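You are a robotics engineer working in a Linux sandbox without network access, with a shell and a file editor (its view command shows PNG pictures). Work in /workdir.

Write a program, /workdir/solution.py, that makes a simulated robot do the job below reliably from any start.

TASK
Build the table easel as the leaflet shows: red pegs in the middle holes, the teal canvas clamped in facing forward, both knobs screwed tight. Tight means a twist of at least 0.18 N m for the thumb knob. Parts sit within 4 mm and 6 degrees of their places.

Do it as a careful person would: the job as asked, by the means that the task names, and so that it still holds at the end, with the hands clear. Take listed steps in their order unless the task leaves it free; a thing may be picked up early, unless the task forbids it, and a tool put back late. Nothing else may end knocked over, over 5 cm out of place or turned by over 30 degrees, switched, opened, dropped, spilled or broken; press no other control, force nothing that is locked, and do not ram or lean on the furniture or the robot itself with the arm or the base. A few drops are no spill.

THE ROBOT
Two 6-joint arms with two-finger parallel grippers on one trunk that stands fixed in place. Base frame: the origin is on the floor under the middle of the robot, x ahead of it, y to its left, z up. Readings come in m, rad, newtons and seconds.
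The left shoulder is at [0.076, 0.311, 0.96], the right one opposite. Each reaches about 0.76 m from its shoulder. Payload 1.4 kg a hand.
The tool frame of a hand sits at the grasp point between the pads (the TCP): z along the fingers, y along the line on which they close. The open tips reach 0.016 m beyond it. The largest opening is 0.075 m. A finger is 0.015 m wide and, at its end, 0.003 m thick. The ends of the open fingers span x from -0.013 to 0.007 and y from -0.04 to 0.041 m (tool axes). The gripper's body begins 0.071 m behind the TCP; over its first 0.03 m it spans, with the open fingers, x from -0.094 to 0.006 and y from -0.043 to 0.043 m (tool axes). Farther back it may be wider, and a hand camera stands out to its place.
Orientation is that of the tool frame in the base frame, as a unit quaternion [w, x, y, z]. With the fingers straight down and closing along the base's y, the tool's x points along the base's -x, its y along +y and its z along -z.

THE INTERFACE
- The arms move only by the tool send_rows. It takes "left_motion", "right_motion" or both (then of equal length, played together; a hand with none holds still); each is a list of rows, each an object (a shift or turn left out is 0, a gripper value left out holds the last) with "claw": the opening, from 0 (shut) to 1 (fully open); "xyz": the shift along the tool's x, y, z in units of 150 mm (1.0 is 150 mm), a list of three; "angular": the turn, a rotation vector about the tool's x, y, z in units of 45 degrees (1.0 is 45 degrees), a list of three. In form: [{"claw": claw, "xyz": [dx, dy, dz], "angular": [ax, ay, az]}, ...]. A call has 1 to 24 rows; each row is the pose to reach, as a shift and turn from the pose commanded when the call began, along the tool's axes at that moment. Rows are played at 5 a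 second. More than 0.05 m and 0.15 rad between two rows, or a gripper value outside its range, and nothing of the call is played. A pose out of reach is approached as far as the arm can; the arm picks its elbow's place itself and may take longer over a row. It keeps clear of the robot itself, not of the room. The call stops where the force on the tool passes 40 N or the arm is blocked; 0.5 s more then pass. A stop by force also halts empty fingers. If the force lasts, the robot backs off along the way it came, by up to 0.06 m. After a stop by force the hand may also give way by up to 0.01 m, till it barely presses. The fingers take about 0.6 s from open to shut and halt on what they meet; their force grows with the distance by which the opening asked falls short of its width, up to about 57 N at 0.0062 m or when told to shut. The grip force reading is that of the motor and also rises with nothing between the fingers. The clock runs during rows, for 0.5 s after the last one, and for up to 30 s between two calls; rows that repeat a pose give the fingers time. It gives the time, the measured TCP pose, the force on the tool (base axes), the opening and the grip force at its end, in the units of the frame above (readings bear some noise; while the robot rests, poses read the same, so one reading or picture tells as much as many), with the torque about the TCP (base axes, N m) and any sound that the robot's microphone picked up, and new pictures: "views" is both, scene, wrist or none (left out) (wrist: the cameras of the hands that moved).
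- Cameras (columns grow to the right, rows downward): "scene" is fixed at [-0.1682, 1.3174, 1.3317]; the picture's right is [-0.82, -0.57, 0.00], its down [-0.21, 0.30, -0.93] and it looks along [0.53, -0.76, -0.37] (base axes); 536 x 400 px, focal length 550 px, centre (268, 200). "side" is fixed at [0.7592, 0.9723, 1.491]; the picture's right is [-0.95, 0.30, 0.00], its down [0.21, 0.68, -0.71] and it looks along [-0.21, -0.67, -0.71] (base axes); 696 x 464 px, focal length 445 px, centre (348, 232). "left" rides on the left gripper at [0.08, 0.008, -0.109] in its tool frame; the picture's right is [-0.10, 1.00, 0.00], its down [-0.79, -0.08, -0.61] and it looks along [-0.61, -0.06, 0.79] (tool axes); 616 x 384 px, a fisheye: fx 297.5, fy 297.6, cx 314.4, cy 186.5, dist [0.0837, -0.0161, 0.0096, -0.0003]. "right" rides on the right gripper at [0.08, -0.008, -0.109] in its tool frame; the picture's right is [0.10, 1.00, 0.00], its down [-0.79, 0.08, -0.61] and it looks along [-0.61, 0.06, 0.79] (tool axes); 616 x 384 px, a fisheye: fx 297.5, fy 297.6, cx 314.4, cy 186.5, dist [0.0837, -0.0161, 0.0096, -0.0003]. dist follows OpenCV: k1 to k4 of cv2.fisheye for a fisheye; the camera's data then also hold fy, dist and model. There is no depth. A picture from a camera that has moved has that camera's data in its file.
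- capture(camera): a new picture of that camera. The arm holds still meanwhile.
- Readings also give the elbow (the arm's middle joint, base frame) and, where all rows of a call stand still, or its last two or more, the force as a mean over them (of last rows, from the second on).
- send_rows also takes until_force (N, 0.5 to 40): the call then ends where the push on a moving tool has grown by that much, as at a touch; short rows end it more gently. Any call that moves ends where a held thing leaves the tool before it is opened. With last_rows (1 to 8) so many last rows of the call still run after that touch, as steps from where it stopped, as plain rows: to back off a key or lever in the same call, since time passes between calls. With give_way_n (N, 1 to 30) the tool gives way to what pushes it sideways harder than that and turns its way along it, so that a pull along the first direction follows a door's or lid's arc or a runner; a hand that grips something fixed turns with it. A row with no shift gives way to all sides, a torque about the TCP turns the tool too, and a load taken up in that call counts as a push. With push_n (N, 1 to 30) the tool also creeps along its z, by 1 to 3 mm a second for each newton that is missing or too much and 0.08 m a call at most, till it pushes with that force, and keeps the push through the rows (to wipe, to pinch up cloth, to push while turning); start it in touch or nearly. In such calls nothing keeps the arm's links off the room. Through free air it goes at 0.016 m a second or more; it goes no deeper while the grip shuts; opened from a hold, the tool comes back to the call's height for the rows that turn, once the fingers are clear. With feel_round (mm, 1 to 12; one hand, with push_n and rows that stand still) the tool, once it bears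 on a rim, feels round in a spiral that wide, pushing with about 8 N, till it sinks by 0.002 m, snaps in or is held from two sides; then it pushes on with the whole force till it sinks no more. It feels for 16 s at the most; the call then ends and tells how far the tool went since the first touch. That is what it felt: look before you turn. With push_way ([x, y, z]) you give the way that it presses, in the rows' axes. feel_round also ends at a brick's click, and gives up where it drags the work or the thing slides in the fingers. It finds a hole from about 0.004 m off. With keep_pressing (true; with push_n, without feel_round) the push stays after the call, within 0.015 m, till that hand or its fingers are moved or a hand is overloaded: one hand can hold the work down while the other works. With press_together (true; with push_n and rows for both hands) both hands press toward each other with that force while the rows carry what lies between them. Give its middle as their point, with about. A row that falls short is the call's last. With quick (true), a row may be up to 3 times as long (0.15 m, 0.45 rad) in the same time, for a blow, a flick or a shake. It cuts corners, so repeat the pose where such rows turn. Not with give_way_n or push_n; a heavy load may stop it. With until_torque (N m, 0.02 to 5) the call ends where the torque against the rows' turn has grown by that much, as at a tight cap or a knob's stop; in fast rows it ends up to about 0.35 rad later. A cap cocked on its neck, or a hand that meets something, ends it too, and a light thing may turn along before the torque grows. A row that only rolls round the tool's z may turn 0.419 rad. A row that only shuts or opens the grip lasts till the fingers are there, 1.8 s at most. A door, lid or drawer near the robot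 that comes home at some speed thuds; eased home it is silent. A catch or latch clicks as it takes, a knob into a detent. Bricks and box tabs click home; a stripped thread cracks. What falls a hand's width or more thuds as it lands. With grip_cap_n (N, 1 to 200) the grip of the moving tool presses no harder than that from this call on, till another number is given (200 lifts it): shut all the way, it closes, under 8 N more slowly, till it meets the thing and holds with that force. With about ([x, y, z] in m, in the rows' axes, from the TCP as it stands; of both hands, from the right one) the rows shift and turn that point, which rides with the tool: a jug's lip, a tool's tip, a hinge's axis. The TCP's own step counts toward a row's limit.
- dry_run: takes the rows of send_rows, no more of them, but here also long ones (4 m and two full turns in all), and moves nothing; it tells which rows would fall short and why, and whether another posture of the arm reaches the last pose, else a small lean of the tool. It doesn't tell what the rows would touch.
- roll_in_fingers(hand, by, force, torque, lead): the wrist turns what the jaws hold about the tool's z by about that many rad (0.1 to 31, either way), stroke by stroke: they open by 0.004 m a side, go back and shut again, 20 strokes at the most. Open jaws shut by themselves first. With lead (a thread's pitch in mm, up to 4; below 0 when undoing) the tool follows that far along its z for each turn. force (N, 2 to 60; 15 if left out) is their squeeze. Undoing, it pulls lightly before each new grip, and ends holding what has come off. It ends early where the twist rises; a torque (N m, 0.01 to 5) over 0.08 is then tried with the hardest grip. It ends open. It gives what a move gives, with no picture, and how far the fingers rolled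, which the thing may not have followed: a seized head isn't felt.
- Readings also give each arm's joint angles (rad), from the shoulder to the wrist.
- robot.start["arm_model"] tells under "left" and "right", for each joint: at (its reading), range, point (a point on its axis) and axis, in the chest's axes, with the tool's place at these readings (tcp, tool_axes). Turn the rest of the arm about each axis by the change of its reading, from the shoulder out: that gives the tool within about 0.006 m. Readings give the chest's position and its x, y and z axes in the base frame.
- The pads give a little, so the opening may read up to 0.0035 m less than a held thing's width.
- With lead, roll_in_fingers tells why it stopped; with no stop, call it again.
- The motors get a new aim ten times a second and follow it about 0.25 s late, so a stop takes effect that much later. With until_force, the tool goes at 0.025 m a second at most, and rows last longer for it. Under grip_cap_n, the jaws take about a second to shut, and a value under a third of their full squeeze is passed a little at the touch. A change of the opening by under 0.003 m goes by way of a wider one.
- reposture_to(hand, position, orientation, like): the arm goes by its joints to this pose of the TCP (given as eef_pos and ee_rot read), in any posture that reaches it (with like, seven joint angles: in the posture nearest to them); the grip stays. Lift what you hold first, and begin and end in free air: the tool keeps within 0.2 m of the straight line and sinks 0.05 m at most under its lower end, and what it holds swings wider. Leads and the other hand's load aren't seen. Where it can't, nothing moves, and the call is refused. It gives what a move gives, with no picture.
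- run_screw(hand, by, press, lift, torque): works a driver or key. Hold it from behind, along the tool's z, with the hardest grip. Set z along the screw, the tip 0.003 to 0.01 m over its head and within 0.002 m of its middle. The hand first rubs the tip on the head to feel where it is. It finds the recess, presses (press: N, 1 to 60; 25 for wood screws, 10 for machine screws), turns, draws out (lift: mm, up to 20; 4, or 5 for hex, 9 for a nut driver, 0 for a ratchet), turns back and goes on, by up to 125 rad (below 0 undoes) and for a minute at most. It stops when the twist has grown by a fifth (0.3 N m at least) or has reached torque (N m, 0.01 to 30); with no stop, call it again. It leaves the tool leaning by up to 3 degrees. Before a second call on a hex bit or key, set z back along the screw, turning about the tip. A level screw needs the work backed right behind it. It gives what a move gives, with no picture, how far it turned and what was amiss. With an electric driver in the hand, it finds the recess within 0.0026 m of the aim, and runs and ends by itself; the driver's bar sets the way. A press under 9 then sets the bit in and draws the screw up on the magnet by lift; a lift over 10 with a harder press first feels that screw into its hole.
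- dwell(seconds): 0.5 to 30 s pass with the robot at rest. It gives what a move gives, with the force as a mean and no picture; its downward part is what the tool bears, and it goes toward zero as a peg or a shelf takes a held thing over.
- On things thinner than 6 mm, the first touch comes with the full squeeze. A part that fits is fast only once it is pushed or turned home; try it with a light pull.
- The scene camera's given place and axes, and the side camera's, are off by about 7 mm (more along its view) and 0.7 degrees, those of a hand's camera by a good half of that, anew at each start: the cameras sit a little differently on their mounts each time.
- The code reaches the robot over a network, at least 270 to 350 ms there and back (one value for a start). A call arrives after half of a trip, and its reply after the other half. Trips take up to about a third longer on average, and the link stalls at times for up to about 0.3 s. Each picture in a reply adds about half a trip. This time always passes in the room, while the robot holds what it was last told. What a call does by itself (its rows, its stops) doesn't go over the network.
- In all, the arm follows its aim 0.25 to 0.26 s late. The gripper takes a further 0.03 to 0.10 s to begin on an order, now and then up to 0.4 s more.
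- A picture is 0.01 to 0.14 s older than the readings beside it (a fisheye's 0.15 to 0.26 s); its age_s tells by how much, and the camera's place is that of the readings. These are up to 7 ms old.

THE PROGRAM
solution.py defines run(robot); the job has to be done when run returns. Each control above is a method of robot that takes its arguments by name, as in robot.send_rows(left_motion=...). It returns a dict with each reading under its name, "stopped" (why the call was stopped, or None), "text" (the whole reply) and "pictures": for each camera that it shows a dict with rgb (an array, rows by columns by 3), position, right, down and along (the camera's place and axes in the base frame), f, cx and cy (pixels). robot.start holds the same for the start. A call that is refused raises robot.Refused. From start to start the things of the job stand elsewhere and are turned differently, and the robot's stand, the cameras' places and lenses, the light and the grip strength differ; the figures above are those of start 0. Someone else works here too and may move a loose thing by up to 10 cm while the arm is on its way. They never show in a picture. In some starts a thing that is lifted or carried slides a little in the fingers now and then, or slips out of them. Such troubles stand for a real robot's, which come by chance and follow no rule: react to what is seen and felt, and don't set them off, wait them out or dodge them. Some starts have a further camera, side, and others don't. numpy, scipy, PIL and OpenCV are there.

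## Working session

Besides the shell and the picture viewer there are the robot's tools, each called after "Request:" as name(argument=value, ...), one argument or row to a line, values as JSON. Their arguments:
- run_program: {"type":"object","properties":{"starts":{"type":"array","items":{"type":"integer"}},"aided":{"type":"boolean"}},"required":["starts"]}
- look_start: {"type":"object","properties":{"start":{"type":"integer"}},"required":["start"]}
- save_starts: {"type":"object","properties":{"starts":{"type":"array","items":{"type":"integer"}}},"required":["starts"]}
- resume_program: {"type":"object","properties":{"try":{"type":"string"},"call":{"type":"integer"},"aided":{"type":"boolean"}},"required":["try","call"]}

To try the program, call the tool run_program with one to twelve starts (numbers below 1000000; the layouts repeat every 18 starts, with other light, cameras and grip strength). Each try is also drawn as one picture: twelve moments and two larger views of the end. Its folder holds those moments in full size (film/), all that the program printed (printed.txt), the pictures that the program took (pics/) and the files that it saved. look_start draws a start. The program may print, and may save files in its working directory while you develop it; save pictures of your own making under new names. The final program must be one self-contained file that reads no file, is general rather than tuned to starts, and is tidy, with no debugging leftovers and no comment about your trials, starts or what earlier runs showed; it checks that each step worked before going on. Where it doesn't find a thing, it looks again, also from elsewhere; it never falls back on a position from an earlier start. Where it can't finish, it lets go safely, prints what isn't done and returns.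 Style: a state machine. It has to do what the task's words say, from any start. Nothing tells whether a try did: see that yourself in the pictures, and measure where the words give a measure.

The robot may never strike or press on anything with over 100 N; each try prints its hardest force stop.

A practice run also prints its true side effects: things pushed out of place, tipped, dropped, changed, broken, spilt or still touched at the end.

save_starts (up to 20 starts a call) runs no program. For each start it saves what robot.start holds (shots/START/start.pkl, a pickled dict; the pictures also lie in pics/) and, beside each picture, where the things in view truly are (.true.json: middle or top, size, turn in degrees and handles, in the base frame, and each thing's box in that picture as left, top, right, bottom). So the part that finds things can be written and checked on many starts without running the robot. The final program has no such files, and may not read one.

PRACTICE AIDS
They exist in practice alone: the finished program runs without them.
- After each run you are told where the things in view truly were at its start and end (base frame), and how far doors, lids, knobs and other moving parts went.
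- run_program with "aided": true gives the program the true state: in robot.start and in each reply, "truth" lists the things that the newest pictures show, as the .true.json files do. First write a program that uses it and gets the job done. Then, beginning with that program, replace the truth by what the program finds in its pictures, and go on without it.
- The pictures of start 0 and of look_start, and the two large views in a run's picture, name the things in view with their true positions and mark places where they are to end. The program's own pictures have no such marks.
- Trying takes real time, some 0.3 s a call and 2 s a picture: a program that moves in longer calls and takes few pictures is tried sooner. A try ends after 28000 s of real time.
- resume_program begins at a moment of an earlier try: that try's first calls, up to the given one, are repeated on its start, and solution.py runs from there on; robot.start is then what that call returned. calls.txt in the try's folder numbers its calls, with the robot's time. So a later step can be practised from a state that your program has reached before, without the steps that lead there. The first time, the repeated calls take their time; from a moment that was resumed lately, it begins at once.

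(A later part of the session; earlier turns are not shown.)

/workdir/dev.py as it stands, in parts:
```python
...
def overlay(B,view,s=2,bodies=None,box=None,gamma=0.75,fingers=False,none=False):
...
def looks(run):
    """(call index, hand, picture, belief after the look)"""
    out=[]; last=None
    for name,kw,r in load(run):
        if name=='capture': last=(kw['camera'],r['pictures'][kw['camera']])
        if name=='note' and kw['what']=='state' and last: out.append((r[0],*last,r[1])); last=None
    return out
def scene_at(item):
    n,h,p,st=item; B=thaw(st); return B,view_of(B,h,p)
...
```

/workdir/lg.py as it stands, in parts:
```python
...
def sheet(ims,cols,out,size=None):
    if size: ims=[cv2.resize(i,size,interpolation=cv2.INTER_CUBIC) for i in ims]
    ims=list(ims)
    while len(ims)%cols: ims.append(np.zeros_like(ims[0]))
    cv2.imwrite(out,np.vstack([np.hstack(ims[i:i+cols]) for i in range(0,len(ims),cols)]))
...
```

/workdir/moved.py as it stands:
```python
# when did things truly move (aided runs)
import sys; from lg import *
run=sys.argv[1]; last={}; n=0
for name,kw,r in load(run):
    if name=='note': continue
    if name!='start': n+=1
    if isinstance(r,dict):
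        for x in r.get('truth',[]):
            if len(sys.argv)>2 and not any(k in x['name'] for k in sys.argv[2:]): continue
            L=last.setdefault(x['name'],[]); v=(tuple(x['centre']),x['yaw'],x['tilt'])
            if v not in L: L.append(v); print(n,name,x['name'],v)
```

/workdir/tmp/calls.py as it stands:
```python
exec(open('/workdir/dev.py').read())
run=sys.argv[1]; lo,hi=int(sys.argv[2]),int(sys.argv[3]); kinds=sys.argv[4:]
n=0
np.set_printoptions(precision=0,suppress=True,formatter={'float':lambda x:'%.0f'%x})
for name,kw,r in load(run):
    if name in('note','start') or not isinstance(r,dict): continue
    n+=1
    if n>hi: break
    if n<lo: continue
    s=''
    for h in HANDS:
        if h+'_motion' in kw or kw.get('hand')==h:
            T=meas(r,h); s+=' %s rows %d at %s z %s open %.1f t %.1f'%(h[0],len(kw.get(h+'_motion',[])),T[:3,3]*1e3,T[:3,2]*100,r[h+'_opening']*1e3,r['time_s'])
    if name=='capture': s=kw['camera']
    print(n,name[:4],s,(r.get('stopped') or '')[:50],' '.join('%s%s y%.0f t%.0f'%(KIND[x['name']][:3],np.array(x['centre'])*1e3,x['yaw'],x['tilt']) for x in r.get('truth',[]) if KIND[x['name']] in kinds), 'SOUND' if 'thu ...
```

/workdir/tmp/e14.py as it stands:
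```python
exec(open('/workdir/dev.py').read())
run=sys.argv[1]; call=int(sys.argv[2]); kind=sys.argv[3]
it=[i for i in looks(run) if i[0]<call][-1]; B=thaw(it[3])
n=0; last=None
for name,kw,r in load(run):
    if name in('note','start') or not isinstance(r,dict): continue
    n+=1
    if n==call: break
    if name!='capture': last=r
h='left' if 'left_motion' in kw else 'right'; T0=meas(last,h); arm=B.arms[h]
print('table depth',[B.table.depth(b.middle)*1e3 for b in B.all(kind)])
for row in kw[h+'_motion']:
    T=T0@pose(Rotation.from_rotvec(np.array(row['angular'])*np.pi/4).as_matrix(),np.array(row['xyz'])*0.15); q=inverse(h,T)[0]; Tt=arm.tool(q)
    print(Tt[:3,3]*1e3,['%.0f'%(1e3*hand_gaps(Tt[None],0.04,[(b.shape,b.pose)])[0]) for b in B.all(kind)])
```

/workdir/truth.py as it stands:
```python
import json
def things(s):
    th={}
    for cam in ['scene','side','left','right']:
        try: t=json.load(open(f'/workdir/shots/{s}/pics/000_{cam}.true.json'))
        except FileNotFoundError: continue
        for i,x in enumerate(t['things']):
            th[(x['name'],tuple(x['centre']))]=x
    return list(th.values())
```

```bash
cd /workdir; export OMP_NUM_THREADS=1 OPENBLAS_NUM_THREADS=1; python3 moved.py runs/026_start158 | grep foot | awk '$1>325 && $1<360'; sed -n '440,451p' runs/026_start158/log.txt | cut -c1-130;  grep -h -B3 "fingers stop" runs/026_*/log.txt | grep -v "look" | cut -c1-150; PYTHONPATH=$PYTHONPATH:/workdir python3 tmp/e14.py runs/026_start158 342 foot | tail -3 | cut -c1-300; grep -n -A3 "take canvas" runs/026_start174/log.txt | grep look | head -2 | cut -c1-150
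```

```text
  grip miss [  -0.5    0.5   -0.4   -0.0   -0.0    0.2]
  opening 57.6
  look l 338 foo 0.62/97 lea 0.72/48 led 0.84/195 upr 0.73/80 upr 0.80/90
  in hand change [  -0.9    0.3    0.6    0.1   -0.4   -0.2]
== FIT ledge 4 call 338 t 826 cpu 82
  look l 341 foo 0.17/14 lea 0.66/102 led 0.75/192 upr 0.78/28
  look r 344 foo 0.15/45 led 0.89/180 upr 0.04/73 upr 0.02/123 cla 0.90/9
  look r 345 foo 0.15/43 led 0.90/179 upr 0.04/73 upr 0.02/123 cla 1.00/8
  look l 347 foo 0.01/19 lea 0.69/101 led 0.83/191 upr 0.94/47
  look r 348 foo 0.14/35 led 0.93/131 upr 0.00/56 upr 0.03/117 cla 1.00/9
  look r 349 foo 0.09/36 led 0.93/130 upr 0.00/56 upr 0.03/116 cla 1.00/9
lined [  27.0    4.9    4.9   -0.1   -0.1   -0.9] bias [   1.0   -0.4   -0.8   -2.4    1.8   -1.0]
  grip miss [   7.2   -1.7    1.8   -0.0    0.8   -0.1]
Trouble while trying to pick up the next part: the fingers stop 8 mm from their place on the cup
--
  grip miss [   5.0    4.7    0.7   -0.2    0.2    0.7]
Trouble while trying to pick up the next part: the fingers stop 7 mm from their place on the canvas
--
  grip miss [   5.0    4.2    0.7   -0.4    0.3    0.4]
Trouble while trying to pick up the next part: the fingers stop 7 mm from their place on the canvas
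--
  grip miss [   4.7    4.1    0.4   -0.1    0.1    0.1]
Trouble while trying to pick up the next part: the fingers stop 6 mm from their place on the canvas
--
  grip miss [   3.1   -2.1    5.5    0.4    0.3   -0.1]
Trouble while trying to pick up the next part: the fingers stop 7 mm from their place on the cup
[ 538.2    1.2  999.7] ['30']
[ 521.2   28.3  997.7] ['30']
[ 511.9   41.4  996.7] ['30']
476-  look r 374 foo 0.81/68 lea 0.61/112 led 0.74/91 upr 0.89/84 upr 0.78/87
477-  look r 376 foo 0.92/67 lea 0.69/100 led 0.85/99 upr 0.88/84 upr 0.83/85 can 0.95/17
```

```bash
cd /workdir; export OMP_NUM_THREADS=1 OPENBLAS_NUM_THREADS=1; export PYTHONPATH=$PYTHONPATH:/workdir; python3 tmp/calls.py runs/026_start158 336 346 foot upright| cut -c1-200; python3 tmp/calls.py runs/026_start174 375 381 canvas | cut -c1-200; cat > tmp/v1.py <<'E'
from dev import *
ims=[]
for run,calls in (('runs/026_start158',(338,341,344)),('runs/026_start174',(374,376))):
  for it in looks(run):
    if it[0] in calls:
        B,v=scene_at(it); ims.append(overlay(B,v,1.0))
sheet(ims,3,'tmp/a.png')
E
python3 tmp/v1.py
```

```text
336 send  l rows 2 at [444 602 774] z [73 -14 -66] open 57.6 t 824.2  foo[528 230 769] y-171 t0 upr[479 215 888] y-171 t13 upr[578 231 888] y-171 t13 
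337 send  l rows 6 at [443 600 809] z [73 -15 -67] open 57.6 t 826.3  foo[528 230 769] y-171 t0 upr[479 215 888] y-171 t13 upr[578 231 888] y-171 t13 
338 capt left  foo[528 230 769] y-171 t0 upr[479 215 888] y-171 t13 upr[578 231 888] y-171 t13 
339 send  l rows 24 at [472 187 1121] z [63 29 -72] open 57.6 t 833.1  foo[528 230 769] y-171 t0 upr[479 215 888] y-171 t13 upr[578 231 888] y-171 t13 
340 send  l rows 10 at [457 120 1064] z [62 41 -67] open 57.6 t 836.1  foo[528 230 769] y-171 t0 upr[479 215 888] y-171 t13 upr[578 231 888] y-171 t13 
341 capt left  foo[528 230 769] y-171 t0 upr[479 215 888] y-171 t13 upr[578 231 888] y-171 t13 
342 send  r rows 24 at [518 26 994] z [29 95 -15] open 74.5 t 843.0  foo[528 230 769] y-171 t0 upr[479 215 888] y-171 t13 upr[578 231 888] y-171 t13 
343 send  r rows 1 at [518 26 994] z [29 95 -15] open 74.5 t 844.1  foo[528 230 769] y-171 t0 upr[479 215 888] y-171 t13 upr[578 231 888] y-171 t13 
344 capt right  foo[528 230 769] y-171 t0 upr[479 215 888] y-171 t13 upr[578 231 888] y-171 t13 
345 capt right  foo[528 230 769] y-171 t0 upr[479 215 888] y-171 t13 upr[578 231 888] y-171 t13 
346 send  l rows 16 at [478 148 1049] z [63 40 -67] open 57.6 t 849.7  foo[528 230 769] y-171 t0 upr[479 215 888] y-171 t13 upr[578 231 888] y-171 t13 
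375 send  r rows 13 at [708 -135 858] z [45 86 -24] open 48.6 t 816.5  can[737 -62 797] y-102 t0 
376 capt right  can[737 -62 797] y-102 t0 
377 send  r rows 11 at [710 -139 836] z [45 86 -25] open 48.6 t 820.1  can[737 -62 797] y-102 t0 
378 send  r rows 7 at [710 -138 837] z [45 86 -25] open 48.6 t 822.3  can[737 -62 797] y-102 t0 
379 send  r rows 7 at [711 -137 839] z [45 86 -25] open 48.6 t 824.6  can[737 -62 797] y-102 t0 
380 send  r rows 2 at [711 -137 839] z [45 86 -25] open 58.6 t 825.8  can[737 -62 797] y-102 t0 
381 send  r rows 8 at [689 -156 866] z [44 86 -26] open 58.6 t 828.4  can[737 -62 797] y-102 t0 
```

View /workdir/tmp/a.png

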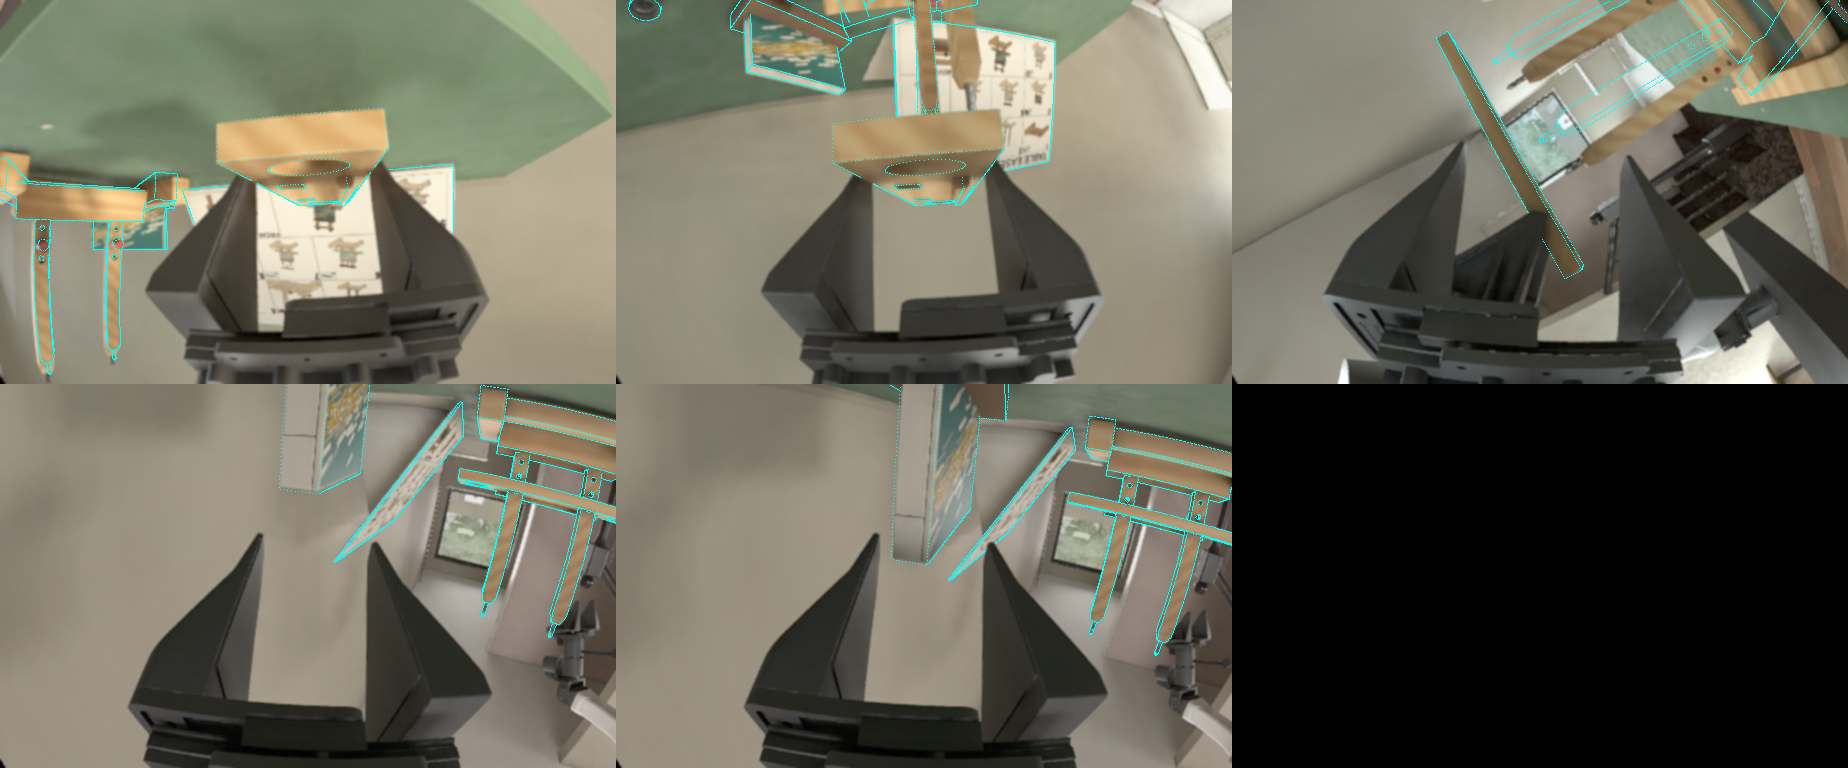

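```bash
cd /workdir && wc -l src/*.py && cat src/e_belief.py
```

```text
   165 src/a_geom.py
   152 src/b_shapes.py
   123 src/c_parts.py
   240 src/d_vision.py
   336 src/e_belief.py
   331 src/f_motion.py
    93 src/g_survey.py
   233 src/ga_finding.py
   386 src/h_plans.py
   210 src/i_stand.py
   277 src/j_hands.py
   399 src/k_fitting.py
   137 src/l_screwing.py
   252 src/m_pushing.py
   573 src/n_job.py
  3907 total
from d_vision import *

# ---------------------------------------------------------------- what is believed about arms and parts

# Standard deviations of an arm's unknowns. Its joints truly stand off their readings by an offset,
# a gain, a sag under gravity and a play that changes with every move; its camera and its fingers
# sit a little off their places.
ARM_DOUBT = np.concatenate([
    vec(15, 30, 35, 45, 25, 30), vec(8, 10, 14, 10, 5, 4), vec(0, 2, 4, 12, 15, 12),
    vec(3.5, 2.5, 2.5, 3, 3, 3), vec(3, 3, 5, 12, 12, 12), vec(1, 1, 1, 6, 6, 6)]) * 1e-3
OFFSET, GAIN, SAG, PLAY, MOUNT, TIP = (slice(6 * k, 6 * k + 6) for k in range(6))
USUAL_JOINTS = vec(0, 0.6, 1.7, 0.5, 0, 0)
PLAY_KEPT = vec(0.75, 1, 1, 1, 0.97, 0.97)
MOST_BODIES = 17

PAINT = {"foot": ("wood",), "upright": ("wood",), "ledge": ("wood",), "rail": ("wood",),
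         "clamp": ("maroon",), "peg": ("red",), "knob": ("black",), "cup": ("steel", "black"),
         "canvas": ("teal", "linen"), "peg block": ("brown",), "canvas block": ("brown",),
         "leaflet": ("white",)}


def nudge(v):
    return pose(rotation(v[3:]), v[:3])


def lever(T, pivot):
    """Turns a small motion in the frame T into one of the pivot, along the base's axes."""
    R = T[:3, :3]
    return np.block([[R, np.cross(R.T, pivot - T[:3, 3]).T], [np.zeros((3, 3)), R]])


def fit_floor(camera, shape, T):
    """The covariance of the error that all of a shape's edges in one picture share."""
    ray = apply(T, shape.middle) - camera[:3, 3]
    across = 1e-4 + 8e-4 * norm(ray) + 3e-3 * norm(ray) ** 2
    floor = np.diag(np.repeat([across, 1e-3 + across / shape.radius / 2], 3) ** 2)
    floor[:3, :3] += np.outer(ray, ray) * (across / shape.radius / 2) ** 2
    return floor


def hand_shapes(opening, T):
    return [(jaws(round(opening * 1000)), T), (PALM, T @ shift(0, 0, 0.004))]


def gravity_torques(hand, q):
    T, places, ways = forward(hand, q, True)
    weights = ((12, places[..., 1:3, :].mean(-2)), (9, places[..., 2:4, :].mean(-2)),
               (5, places[..., 4, :]), (7, T[..., :3, :] @ vec(-0.04, 0, -0.1, 1)))
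    torques = np.zeros(np.shape(q))
    for (weight, centre), last in zip(weights, (2, 3, 4, 6)):
        arm = np.cross(centre[..., None, :] - places, -weight * EZ)
        torques[..., :last] += (ways * arm).sum(-1)[..., :last]
    return torques - vec(0, 6, 3, 0, 0, 0)


class Arm:
    """An arm's readings, its last command and its errors as far as they are known."""

    def __init__(self, hand, first, mount):
        self.hand, self.mount = hand, mount
        self.slots = slice(first, first + len(ARM_DOUBT))
        self.errors = np.zeros(len(ARM_DOUBT))
        self.q, self.opening, self.force = np.zeros(6), FULL_OPENING, np.zeros(3)
        self.table_colours = []
        self.command, self.aim, self.lens = np.eye(4), self.q, None
        self.bias, self.rests, self.recent = np.zeros(6), 0, {}

    def terms(self, q):
        return np.ones(6), q - USUAL_JOINTS, gravity_torques(self.hand, q), np.ones(6)

    def joint_errors(self, q):
        return sum(self.errors[part] * term
                   for part, term in zip((OFFSET, GAIN, SAG, PLAY), self.terms(q)))

    def links(self, q):
        T, places, ways = forward(self.hand, q + self.joint_errors(q), True)
        return T @ nudge(self.errors[TIP]), places, ways

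    def tool(self, q=None):
        """Where the tool truly is at these readings."""
        q = self.q if q is None else q
        key = q.tobytes() + self.errors.tobytes()
        if key not in self.recent:
            self.recent = {**dict(list(self.recent.items())[-20:]), key: self.links(q)[0]}
        return self.recent[key]

    def camera_in_tool(self):
        return self.mount @ nudge(self.errors[MOUNT])

    def solve(self, T):
        """The readings at which the tool is truly at T, and the room that the joints have there."""
        true, bend = inverse(self.hand, T @ inv(nudge(self.errors[TIP])))
        q = true - self.joint_errors(true - self.errors[OFFSET])
        return q, joint_room(q, bend)

    def jacobian(self, pivot, with_mount):
        """How a point of the tool (or of the camera) moves with this arm's errors."""
        T, places, ways = self.links(self.q)
        joints = np.vstack([np.cross(ways, pivot - places).T, ways.T])
        return np.hstack([joints * term for term in self.terms(self.q)]
                         + [lever(T @ self.camera_in_tool(), pivot) * with_mount, lever(T, pivot)])

    def gripper(self):
        return hand_shapes(self.opening, self.tool())


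class Body:
    """A thing in the room: on the table (no parent), in a hand (an Arm) or on another body.
    missed counts the pictures in a row that should have shown it and did not."""

    def __init__(self, kind, slots, T):
        self.kind, self.shape, self.slots = kind, SHAPES[kind], slots
        self.parent, self.local, self.missed = None, T, 0
        self.home = self.last_rest = T

    @property
    def pose(self):
        return frame_of(self.parent) @ self.local

    @property
    def middle(self):
        return apply(self.pose, self.shape.middle)

    def looks_from(self, eye):
        """The shape and the colours to go by; from in front, those of the canvas's painted face."""
        if self.kind == "canvas" and unit(eye - self.middle) @ self.pose[:3, 1] < -0.25:
            return PAINTING, ("teal",)
        return self.shape, PAINT[self.kind]


def frame_of(parent):
    if parent is None:
        return np.eye(4)
    return parent.tool() if isinstance(parent, Arm) else parent.pose


class Belief:
    """A Kalman filter over both arms' errors and the poses of all bodies."""

    def __init__(self, mounts):
        n = len(ARM_DOUBT)
        self.arms = {hand: Arm(hand, k * n, mounts[hand]) for k, hand in enumerate(HANDS)}
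        self.bodies, self.table = [], None
        self.spread = np.zeros((2 * n + 6 * MOST_BODIES,) * 2)
        self.random = np.random.default_rng(0)
        for arm in self.arms.values():
            self.reset(arm.slots, np.diag(ARM_DOUBT ** 2))

    def reset(self, slots, spread):
        self.spread[slots, :] = self.spread[:, slots] = 0
        self.spread[slots, slots] = spread

    def all(self, kind):
        return [body for body in self.bodies if body.kind == kind]

    def placed(self, without=()):
        """The bodies as (shape, pose), but for these and what they carry."""
        return [(body.shape, body.pose) for body in self.bodies
                if body not in without and (body.parent is None or body.parent not in without)]

    def held(self, arm):
        return next((body for body in self.bodies if body.parent is arm), None)

    def add(self, kind, T, doubt):
        self.bodies.append(self.suppose(kind, T, doubt, len(self.bodies)))
        return self.bodies[-1]

    def suppose(self, kind, T, doubt, number=MOST_BODIES - 1):
        """A body at T that is not counted among the known ones."""
        first = 2 * len(ARM_DOUBT) + 6 * number
        body = Body(kind, slice(first, first + 6), T)
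        self.put(body, None, T, doubt)
        return body

    @contextlib.contextmanager
    def lacking(self, bodies):
        """For a while, leave these bodies and what they carry out of the known ones."""
        known = self.bodies
        self.bodies = [b for b in known if b not in bodies and b.parent not in bodies]
        try:
            yield
        finally:
            self.bodies = known

    @property
    def foot(self):
        return self.all("foot")[0]

    def block_under(self, body):
        return next((block for block in self.bodies if body in self.riders(block)), None)

    def riders(self, body):
        """What stands in this block."""
        return [b for b in self.bodies if b.parent is None and body.kind == b.kind + " block"
                and b.pose[2, 2] > 0.9 and body.shape.depth(apply(inv(body.pose), b.pose[:3, 3])) < 0.004]

    def put(self, body, parent, T, doubt):
        """Start anew with the body at T, carried by the parent. See loosen for the doubt."""
        body.parent, body.local = parent, inv(frame_of(parent)) @ T
        body.last_rest = T if parent is None else body.last_rest
        self.reset(body.slots, 0)
        self.loosen(body, doubt)

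    def loosen(self, body, doubt, axes=None):
        """Add doubt about a body's pose: three shifts and three turns about a frame's axes
        (the base's axes at the body's middle, unless a frame is given)."""
        axes = shift(*body.middle) if axes is None else axes
        A = np.linalg.solve(lever(body.pose, body.middle), lever(axes, body.middle))
        A[5] *= body.kind not in ROUND
        self.spread[body.slots, body.slots] += A @ np.diag(np.square(doubt)) @ A.T

    def arm_moved(self, arm, q):
        way = np.abs(q - arm.q).max()
        arm.q = q
        if way > 0.002:
            kept = PLAY_KEPT * np.exp(-way / 0.6)
            play = slice(arm.slots.start + PLAY.start, arm.slots.start + PLAY.stop)
            arm.errors[PLAY] *= kept
            self.spread[play, :] *= kept[:, None]
            self.spread[:, play] *= kept
            self.spread[play, play] += np.diag((1 - kept ** 2) * ARM_DOUBT[PLAY] ** 2)

    def jacobian(self, thing, pivot, with_mount=False):
        """How a point that rides with a body or an arm moves with all the unknowns."""
        J = np.zeros((6, len(self.spread)))
        while isinstance(thing, Body):
            J[:, thing.slots] = lever(thing.pose, pivot)
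            thing = thing.parent
        if thing is not None:
            J[:, thing.slots] = thing.jacobian(pivot, with_mount)
        return J

    def doubt_between(self, a, b, point):
        """The covariance of how a stands to b, at this point."""
        J = self.jacobian(a, point) - self.jacobian(b, point)
        return J @ self.spread @ J.T

    def camera(self, view):
        arm = self.arms[view.hand]
        self.arm_moved(arm, view.q)
        return arm.tool() @ arm.camera_in_tool()

    def scenery(self, view, without=None):
        """Everything that may stand in the camera's way in a view, as (shape, pose)."""
        return [(body.shape, body.pose) for body in self.bodies if body is not without] + view.hands(self)

    def fit(self, view, body):
        camera = self.camera(view)
        J = self.jacobian(body, body.middle) - self.jacobian(self.arms[view.hand], body.middle, True)
        alike = [(other.shape, other.pose) for other in self.bodies
                 if other is not body and set(PAINT[other.kind]) & set(PAINT[body.kind])]
        floor, (shape, colours) = fit_floor(camera, body.shape, body.pose), body.looks_from(camera[:3, 3])
        fit = Fit(view, camera, shape, body.pose, colours, J @ self.spread @ J.T + floor,
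                  self.scenery(view, body), alike, self.random)
        fit.jacobian, fit.floor, fit.doubtful = J, floor, fit.quality < 0.75 and fit.lines > 12
        if "linen" in colours and fit.quality < 0.75:  # bare linen is as pale as the walls
            fit.quality = fit.evidence = fit.lines = 0.0
        return fit

    def learn(self, fit, body=None):
        """Take a fit into the belief, unless it would sink this part of the easel into the others."""
        link = self.spread @ fit.jacobian.T
        spread = fit.jacobian @ link + fit.floor
        change = link @ np.linalg.solve(spread, fit.motion)
        if body and isinstance(body.parent, Body):
            before, after = (overlap(body.kind, T) for T in (body.local, body.local @ nudge(change[body.slots])))
            if after > max(before, 0.005):
                print("  refused fit", body.kind, "%.1f" % (after * 1e3))  #D
                return
        self.spread -= link @ np.linalg.solve(np.eye(6) + fit.precision @ spread, fit.precision) @ link.T
        self.spread = (self.spread + self.spread.T) / 2
        self.correct(change)

    def learn_seated(self, body, depth):
        """Learn that a body which seemed to be at this depth has gone all the way down."""
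        link = self.spread[body.slots.start + 2].copy()
        gain = link / (link[body.slots.start + 2] + 0.0002 ** 2)
        self.spread -= np.outer(gain, link)
        self.correct(-depth * gain)

    def correct(self, change):
        for arm in self.arms.values():
            arm.errors += change[arm.slots]
        for body in self.bodies:
            body.local = body.local @ nudge(change[body.slots])

    def observe(self, view, bodies, needed=None):
        """Fit these bodies to the picture in turn and learn from the good fits; for the needed
        one, a fair fit will do."""
        fits = {}
        for body in bodies:
            fit = self.fit(view, body)
            if fit.doubtful and (fit.lines or isinstance(body.parent, Arm)):
                before = self.spread.copy()
                self.unsettle(body)
                wider = self.fit(view, body)
                if wider.quality > max(GOOD_FIT, fit.quality + 0.15):
                    fit = wider
                else:
                    self.spread = before
            if fit.good or body is needed and fit.quality > FAIR_FIT:
                self.learn(fit, body)
                body.missed = 0
            elif fit.lines > 15 and fit.quality < NO_FIT and (body is needed or body.parent is None):
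                body.missed += 1
            fits[body] = fit
        return fits

    def unsettle(self, body):
        """Allow for the body having been pushed, or having slid in the fingers. An upright
        can only rock in its mortise or go with the foot."""
        if body.parent is None:
            self.loosen(body, (0.006, 0.006, 0, 0, 0, 0.06))
        elif isinstance(body.parent, Arm):
            self.loosen(body, (0.004, 0.0005, 0.004, 0.02, 0.12, 0.02), body.parent.tool())
        elif body.kind == "upright":
            self.unsettle(body.parent)
            self.loosen(body, (0, 0, 0, 0.012, 0.012, 0.005), body.pose)
        else:
            self.loosen(body, (0.002, 0.002, 0.008, 0.04, 0.03, 0.01), body.pose)

    def seat_camera(self, view):
        """Learn from the open fingers' outlines how the camera sits on the hand. Seen from
        behind, the rounded fingertips look a little short."""
        arm = self.arms[view.hand]
        shape = jaws(round(arm.opening * 1000))
        camera, T = self.camera(view), arm.tool() @ shift(0, 0, -0.0018)
        pivot = apply(T, shape.middle)
        J = self.jacobian(arm, pivot) - self.jacobian(arm, pivot, True)
        floor = fit_floor(camera, shape, T)
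        fit = Fit(view, camera, shape, T, ("black", "steel"), J @ self.spread @ J.T + floor,
                  [(PALM, T @ shift(0, 0, 0.012))], [], self.random)
        fit.jacobian, fit.floor = J, floor
        if fit.quality > 0.5:
            self.learn(fit)
        return fit
```

```bash
cd /workdir && cat src/j_hands.py
```

```text
from i_stand import *

# ---------------------------------------------------------------- handling parts

ON_TABLE = vec(0.002, 0.002, 2e-4, 1e-3, 1e-3, 0.02)
IN_HAND = vec(0.0015, 0.0005, 0.0015, 0.012, 0.03, 0.012)
BUMPED = vec(0.001, 0.001, 0, 0, 0, 0.008)
LOST = 2
LIGHT = ("upright", "peg", "ledge", "clamp", "rail", "knob", "cup")


def table_points(belief, region):
    x, y = np.meshgrid(np.linspace(*region[:2], 16), np.linspace(*region[2:], 20))
    points = np.column_stack([x.ravel(), y.ravel(), np.full(x.size, TABLE_Z + 0.015)])
    return points[belief.table.depth(points) < 0] if belief.table else points


class Hands(Driver):
    """Looks at parts, picks them up, sets them down and slides the easel."""

    def __init__(self, robot):
        super().__init__(robot)
        self.planner, self.views = Planner(self.belief), {}

    def look(self, arm, needed=None):
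        """Take a picture, or two if nothing fits the first, and learn where the things near the
        camera are. Tells how well the needed body fits."""
        for _ in range(2):
            view = self.views[arm] = self.picture(arm)
            eye = self.belief.camera(view)[:3, 3]
            near = [b for b in self.belief.bodies if b is needed or norm(b.middle - eye) < 0.25 + 2 * b.shape.radius]
            fits = self.belief.observe(view, sorted(near, key=lambda b: (b.kind != "foot", -b.shape.radius)), needed)
            self.seen(arm, view, fits)  #D
            telling = [fit.quality for fit in fits.values() if fit.lines > 15]
            if len(telling) < 2 or np.median(telling) > NO_FIT:
                break
        return fits.get(needed)

    def lose(self, body, text):
        body.missed = LOST
        raise Trouble(f"the {body.kind} {text}")

    def cover(self, points, count, earlier=()):
        """Take up to so many pictures that between them show these points on the table, above
        all those that the earlier views do not show."""
        views, wanted, random = [], np.ones(len(points)), self.belief.random
        placed = self.belief.placed(self.arms.values())
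        for view in earlier:
            wanted *= 1 - 0.7 * shown(self.arms[view.hand], view.q, points, placed)
        enough = 0.12 * wanted.sum()
        for _ in range(count if len(points) else 0):
            options = []
            for arm in self.arms.values():
                room = self.room(arm)
                room.other = None
                for target in random.choice(points, 4, p=wanted / wanted.sum()):
                    options += [(shown(arm, q, points, placed), arm, q)
                                for q in vantages(arm, target, room, (0.17, 0.42), random)[:8]]
            for shows, arm, q in sorted(options, key=lambda option: -option[0] @ wanted)[:3]:
                try:
                    self.park(self.other(arm))
                    self.travel(arm, q, opening=None if self.belief.held(arm) else FULL_OPENING, patience=60)
                except Trouble:
                    continue
                self.look(arm)
                views.append(self.views[arm])
                wanted *= 1 - 0.9 * shows
                break
            if len(views) > 1 and wanted.sum() < enough:
                break
        return views

    def watch(self, arm, points, bodies, lines=(), shunned=()):
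        """Bring the arm's camera to a good look at two bodies, clear of the poses that the other
        hand is to go through. Tells whether it could."""
        other, room = self.other(arm), self.room(arm, FULL_OPENING)
        held = self.belief.held(other)
        room.obstacles += [(shape, T) for T in lines for shape in (jaws(40), PALM, CAMERA)]
        room.obstacles += [(held.shape, T @ held.local) for T in lines if held]
        postures = best_vantages(self.belief, arm, other, points, bodies, room)
        for q in [q for q in postures if all(joint_way(q, old) > 0.12 for old in shunned)][:6]:
            try:
                self.travel(arm, q, opening=None if self.belief.held(arm) else FULL_OPENING, patience=40)
                return True
            except Trouble:
                pass
        return False

    def views_of(self, arm, bodies, point, count=2):
        """Look at two bodies, near this point, from up to so many sides."""
        views = []
        for _ in range(count):
            if self.watch(arm, [point], bodies, shunned=[view.q for view in views]):
                self.look(arm, bodies[1])
                views.append(self.views[arm])
        return views

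    def park(self, arm, other_is_busy=False):
        """Take the arm out to its side; if the other arm is in the way and not busy, that one goes first."""
        if joint_way(arm.q, parked(arm)) < 0.03:
            return
        try:
            self.travel(arm, parked(arm), patience=120)
        except Trouble:
            if not other_is_busy:
                self.travel(self.other(arm), parked(self.other(arm)))
            self.travel(arm, parked(arm))

    def go(self, arm, T, **options):
        """Travel to a pose of the tool; the other arm makes way if it has to."""
        q = arm.solve(T)[0]
        alone = self.room(arm, FULL_OPENING)
        alone.obstacles = []
        way = np.linspace(arm.q, q, 12)
        near_other = alone.gaps(way, True)
        alone.other = None
        if (near_other < alone.gaps(way, True)).any():
            self.park(self.other(arm))
        self.travel(arm, q, **options)

    def withdraw(self, arm, up=EZ):
        """Take the hand straight away from the things round it."""
        T, room, best = arm.tool(), self.room(arm), None
        x, z = T[:3, 0], T[:3, 2]
        for way in (up, up - z, -z, x - z, -x - z, x, -x, 0.4 * x - z, -0.4 * x - z):
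            for length in (0.03, 0.05):
                goal = moved(T, unit(way) * length)
                Q, spare = arm.solve(np.array([blend(T, goal, s) for s in np.linspace(0, 1, 8)]))
                gaps = room.gaps(Q, True)
                worth = (min(room.gaps(Q[-1])[0], 0.02) + 3 * min(gaps.min() - min(gaps[0], 0.004), 0)
                         + 0.1 * min(spare.min() - 0.03, 0) - 0.05 * length)
                if best is None or worth > best[0]:
                    best = worth, goal
        arm.bias = np.zeros(6)
        self.line(arm, best[1], 0.05)

    def widest_opening(self, arm, q, width):
        """How far the jaws may open round something this wide, in this posture."""
        options = [opening_for(width, side) for side in (0.013, 0.010, 0.007)]
        gaps = [min(self.room(arm, o).gaps(q, True)[0], 0.008) for o in options]
        return options[np.argmax(np.round(gaps, 3))]

    def has_moved(self, body, view):
        """Whether the view shows a lying body plainly better somewhere else nearby; if so, it is put there."""
        belief, (x, y, _), reach = self.belief, body.middle, 0.11 + body.shape.radius
        with belief.lacking([body]):
            T = find(belief, [view], body.kind, (x - reach, x + reach, y - reach, y + reach))
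            if T is None or norm(apply(T, body.shape.middle) - body.middle) < 0.008:
                return False
            there, here = (support(belief, [view], body.kind, at, rest_doubt(body.kind, at)) for at in (T, body.pose))
        print("  moved?", body.kind, there, here, T[:3, 3] * 1e3)  #D
        if there[0] / (there[1] + 3) < max(here[0] / (here[1] + 3) + 0.12, GOOD_FIT):
            return False
        belief.put(body, None, T, rest_doubt(body.kind, T))
        learn_from(belief, [view], body)
        body.missed = 0
        return True

    def confirm(self, arm, body, least):
        """Look whether a body still lies where it did."""
        block = self.belief.block_under(body) if body.kind == "canvas" else None
        fit = self.look(arm, block or body)
        if fit.lines > 10 and fit.quality < 0.75 and body.parent is None and body.kind in LIGHT:
            if self.has_moved(body, self.views[arm]):
                raise Trouble(f"the {body.kind} has been moved")
        if fit.lines > (30 if block else 10) and fit.quality < least:
            self.lose(block or body, "is not where it was")
        return fit.quality

    def grip(self, body, hold):
        """Take hold of a body where it is."""
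        arm, way, belief = hold.arm, hold.way, self.belief
        if body.parent is None:
            belief.loosen(body, ON_TABLE * vec(1, 1, 0, 0, 0, 1))
        opening = self.widest_opening(arm, arm.solve(body.pose @ hold.T)[0], hold.opening(0))
        self.go(arm, moved(body.pose @ hold.T, LIFT * way), opening=opening)
        quality = self.confirm(arm, body, NO_FIT)
        self.hover(arm, moved(body.pose @ hold.T, 0.018 * way))
        self.confirm(arm, body, FAIR_FIT if quality < FAIR_FIT else 0.0)
        self.close_on(body, hold.arm, hold.T, hold.grasp.width, hold.skew)
        slid = (inv(body.pose @ hold.T) @ arm.tool())[:3, 3] * vec(1, 0, 1)
        belief.put(body, arm, arm.tool() @ inv(hold.grasp.T @ shift(*slid)), np.zeros(6))
        belief.loosen(body, IN_HAND, arm.tool())
        belief.loosen(body, (0, 0, 0, 0, 0, hold.skew / 3), shift(*arm.tool()[:3, 3]))

    def close_on(self, body, arm, tool, width, skew=0.0):
        """Glide to this pose on the body and shut the jaws; they have to meet it at this width."""
        for _ in range(3):
            self.glide(arm, body.pose @ tool, 0.004)
            miss = apart(arm.tool(), body.pose @ tool)[0]
            if miss < 0.002:
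                break
        print("  grip miss", delta(body.pose @ tool, arm.tool()))  #D
        if miss > 0.006:
            raise Trouble(f"the fingers stop {miss * 1000:.0f} mm from their place on the {body.kind}")
        before = arm.opening
        self.jaws_to(arm, 0.0)
        shut = arm.opening
        print("  opening %.1f" % (shut * 1e3))  #D
        if not -0.004 < shut - width < 0.002 + 0.015 * abs(skew):
            self.jaws_to(arm, before)
            self.lose(body, f"should hold the jaws {width * 1000:.0f} mm apart, but they shut to {shut * 1000:.0f} mm")

    def pick(self, body, hold):
        """Grip a body and lift it. The canvas takes its block along as it turns into the jaws."""
        block = self.belief.block_under(body) if body.kind == "canvas" else None
        offset = block and inv(body.pose) @ block.pose
        self.grip(body, hold)
        if block:
            self.belief.put(block, None, laid_flat(block, body.pose @ offset), ON_TABLE * vec(2, 2, 1, 1, 1, 3))
        before = body.local  #D
        start = hold.arm.tool()
        self.line(hold.arm, moved(start, LIFT * EZ))
        fit = self.look(hold.arm, body)
        print("  in hand change", delta(before, body.local))  #D
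        if fit.lines > 25 and fit.quality < NO_FIT + 0.1:
            self.glide(hold.arm, start, 0.004)
            self.let_go(body, None, body.last_rest, ON_TABLE)
            self.withdraw(hold.arm)
            self.lose(body, "does not sit in the fingers as it should")
        lack = LIFT - np.diff(lowest(body.shape, np.array([body.last_rest, body.pose])))[0]
        higher = moved(hold.arm.tool(), lack * EZ)
        if lack > 0.012 and hold.arm.solve(higher)[1] > 0.02:
            self.line(hold.arm, higher)

    def as_held(self, body):
        """The hold in which the body now truly sits."""
        return Hold(body.parent, Grasp(inv(body.local), body.parent.opening + 0.001, 0.0), np.eye(4), 1.0)

    def let_go(self, body, parent, T, doubt):
        arm = body.parent
        if arm.opening > EMPTY:
            self.relax(arm)
        self.belief.put(body, parent, T, doubt)
        self.jaws_to(arm, self.widest_opening(arm, arm.q, arm.opening))
        arm.bias = np.zeros(6)

    def set_down(self, body, spot):
        arm, grasp = body.parent, self.as_held(body).grasp
        tools = [moved(spot, rise * EZ) @ hold.T for rise in (0, 0.003, 0.006)
                 for hold in self.planner.picks(body, moved(spot, rise * EZ), choices=[grasp], arms=[arm])
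                 if abs((spot @ hold.T)[2, 1]) < 0.2]
        if not tools:
            raise Trouble(f"the {body.kind} cannot be set down as it is held")
        self.go(arm, moved(tools[0], 0.03 * EZ), speed=0.15)
        self.look(arm, body)
        self.hover(arm, moved(tools[0], 0.008 * EZ))
        self.glide(arm, moved(tools[0], -0.002 * EZ))
        self.let_go(body, None, laid_flat(body, body.pose), ON_TABLE)
        self.withdraw(arm)
        fit = self.look(arm, body)
        if fit.lines > 10 and fit.quality < NO_FIT:
            body.missed = LOST

    def drag(self, foot, hold, T):
        """Move the held foot toward T, and pull the harder next time the more it lags. Tells the lag."""
        arm = hold.arm
        self.follow(arm, self.straight(arm, arm.tool(arm.aim), T @ hold.T, 4), 0.06)
        arm.bias = arm.bias + 0.7 * np.clip(arm.aim - arm.q, -0.04, 0.04)
        print("  slid", delta(T, foot.pose), arm.bias * 1e3)  #D
        return apart(T, foot.pose)[0]

    def slide(self, foot, hold, path):
        """Take hold of the easel's foot and slide it along the table through these poses."""
        arm = hold.arm
        self.park(self.other(arm))
        self.grip(foot, hold)
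        try:
            for T in path[1:] + path[-1:]:
                if not any(self.drag(foot, hold, T) < 0.013 for _ in range(4)):
                    break
        finally:
            foot.missed = LOST * (arm.opening < EMPTY)
            self.let_go(foot, None, laid_flat(foot, foot.pose), ON_TABLE * vec(2, 2, 1, 1, 1, 2))
        self.withdraw(arm)
        self.look(arm, foot)
        print("  easel at", delta(path[-1], foot.pose))  #D
```

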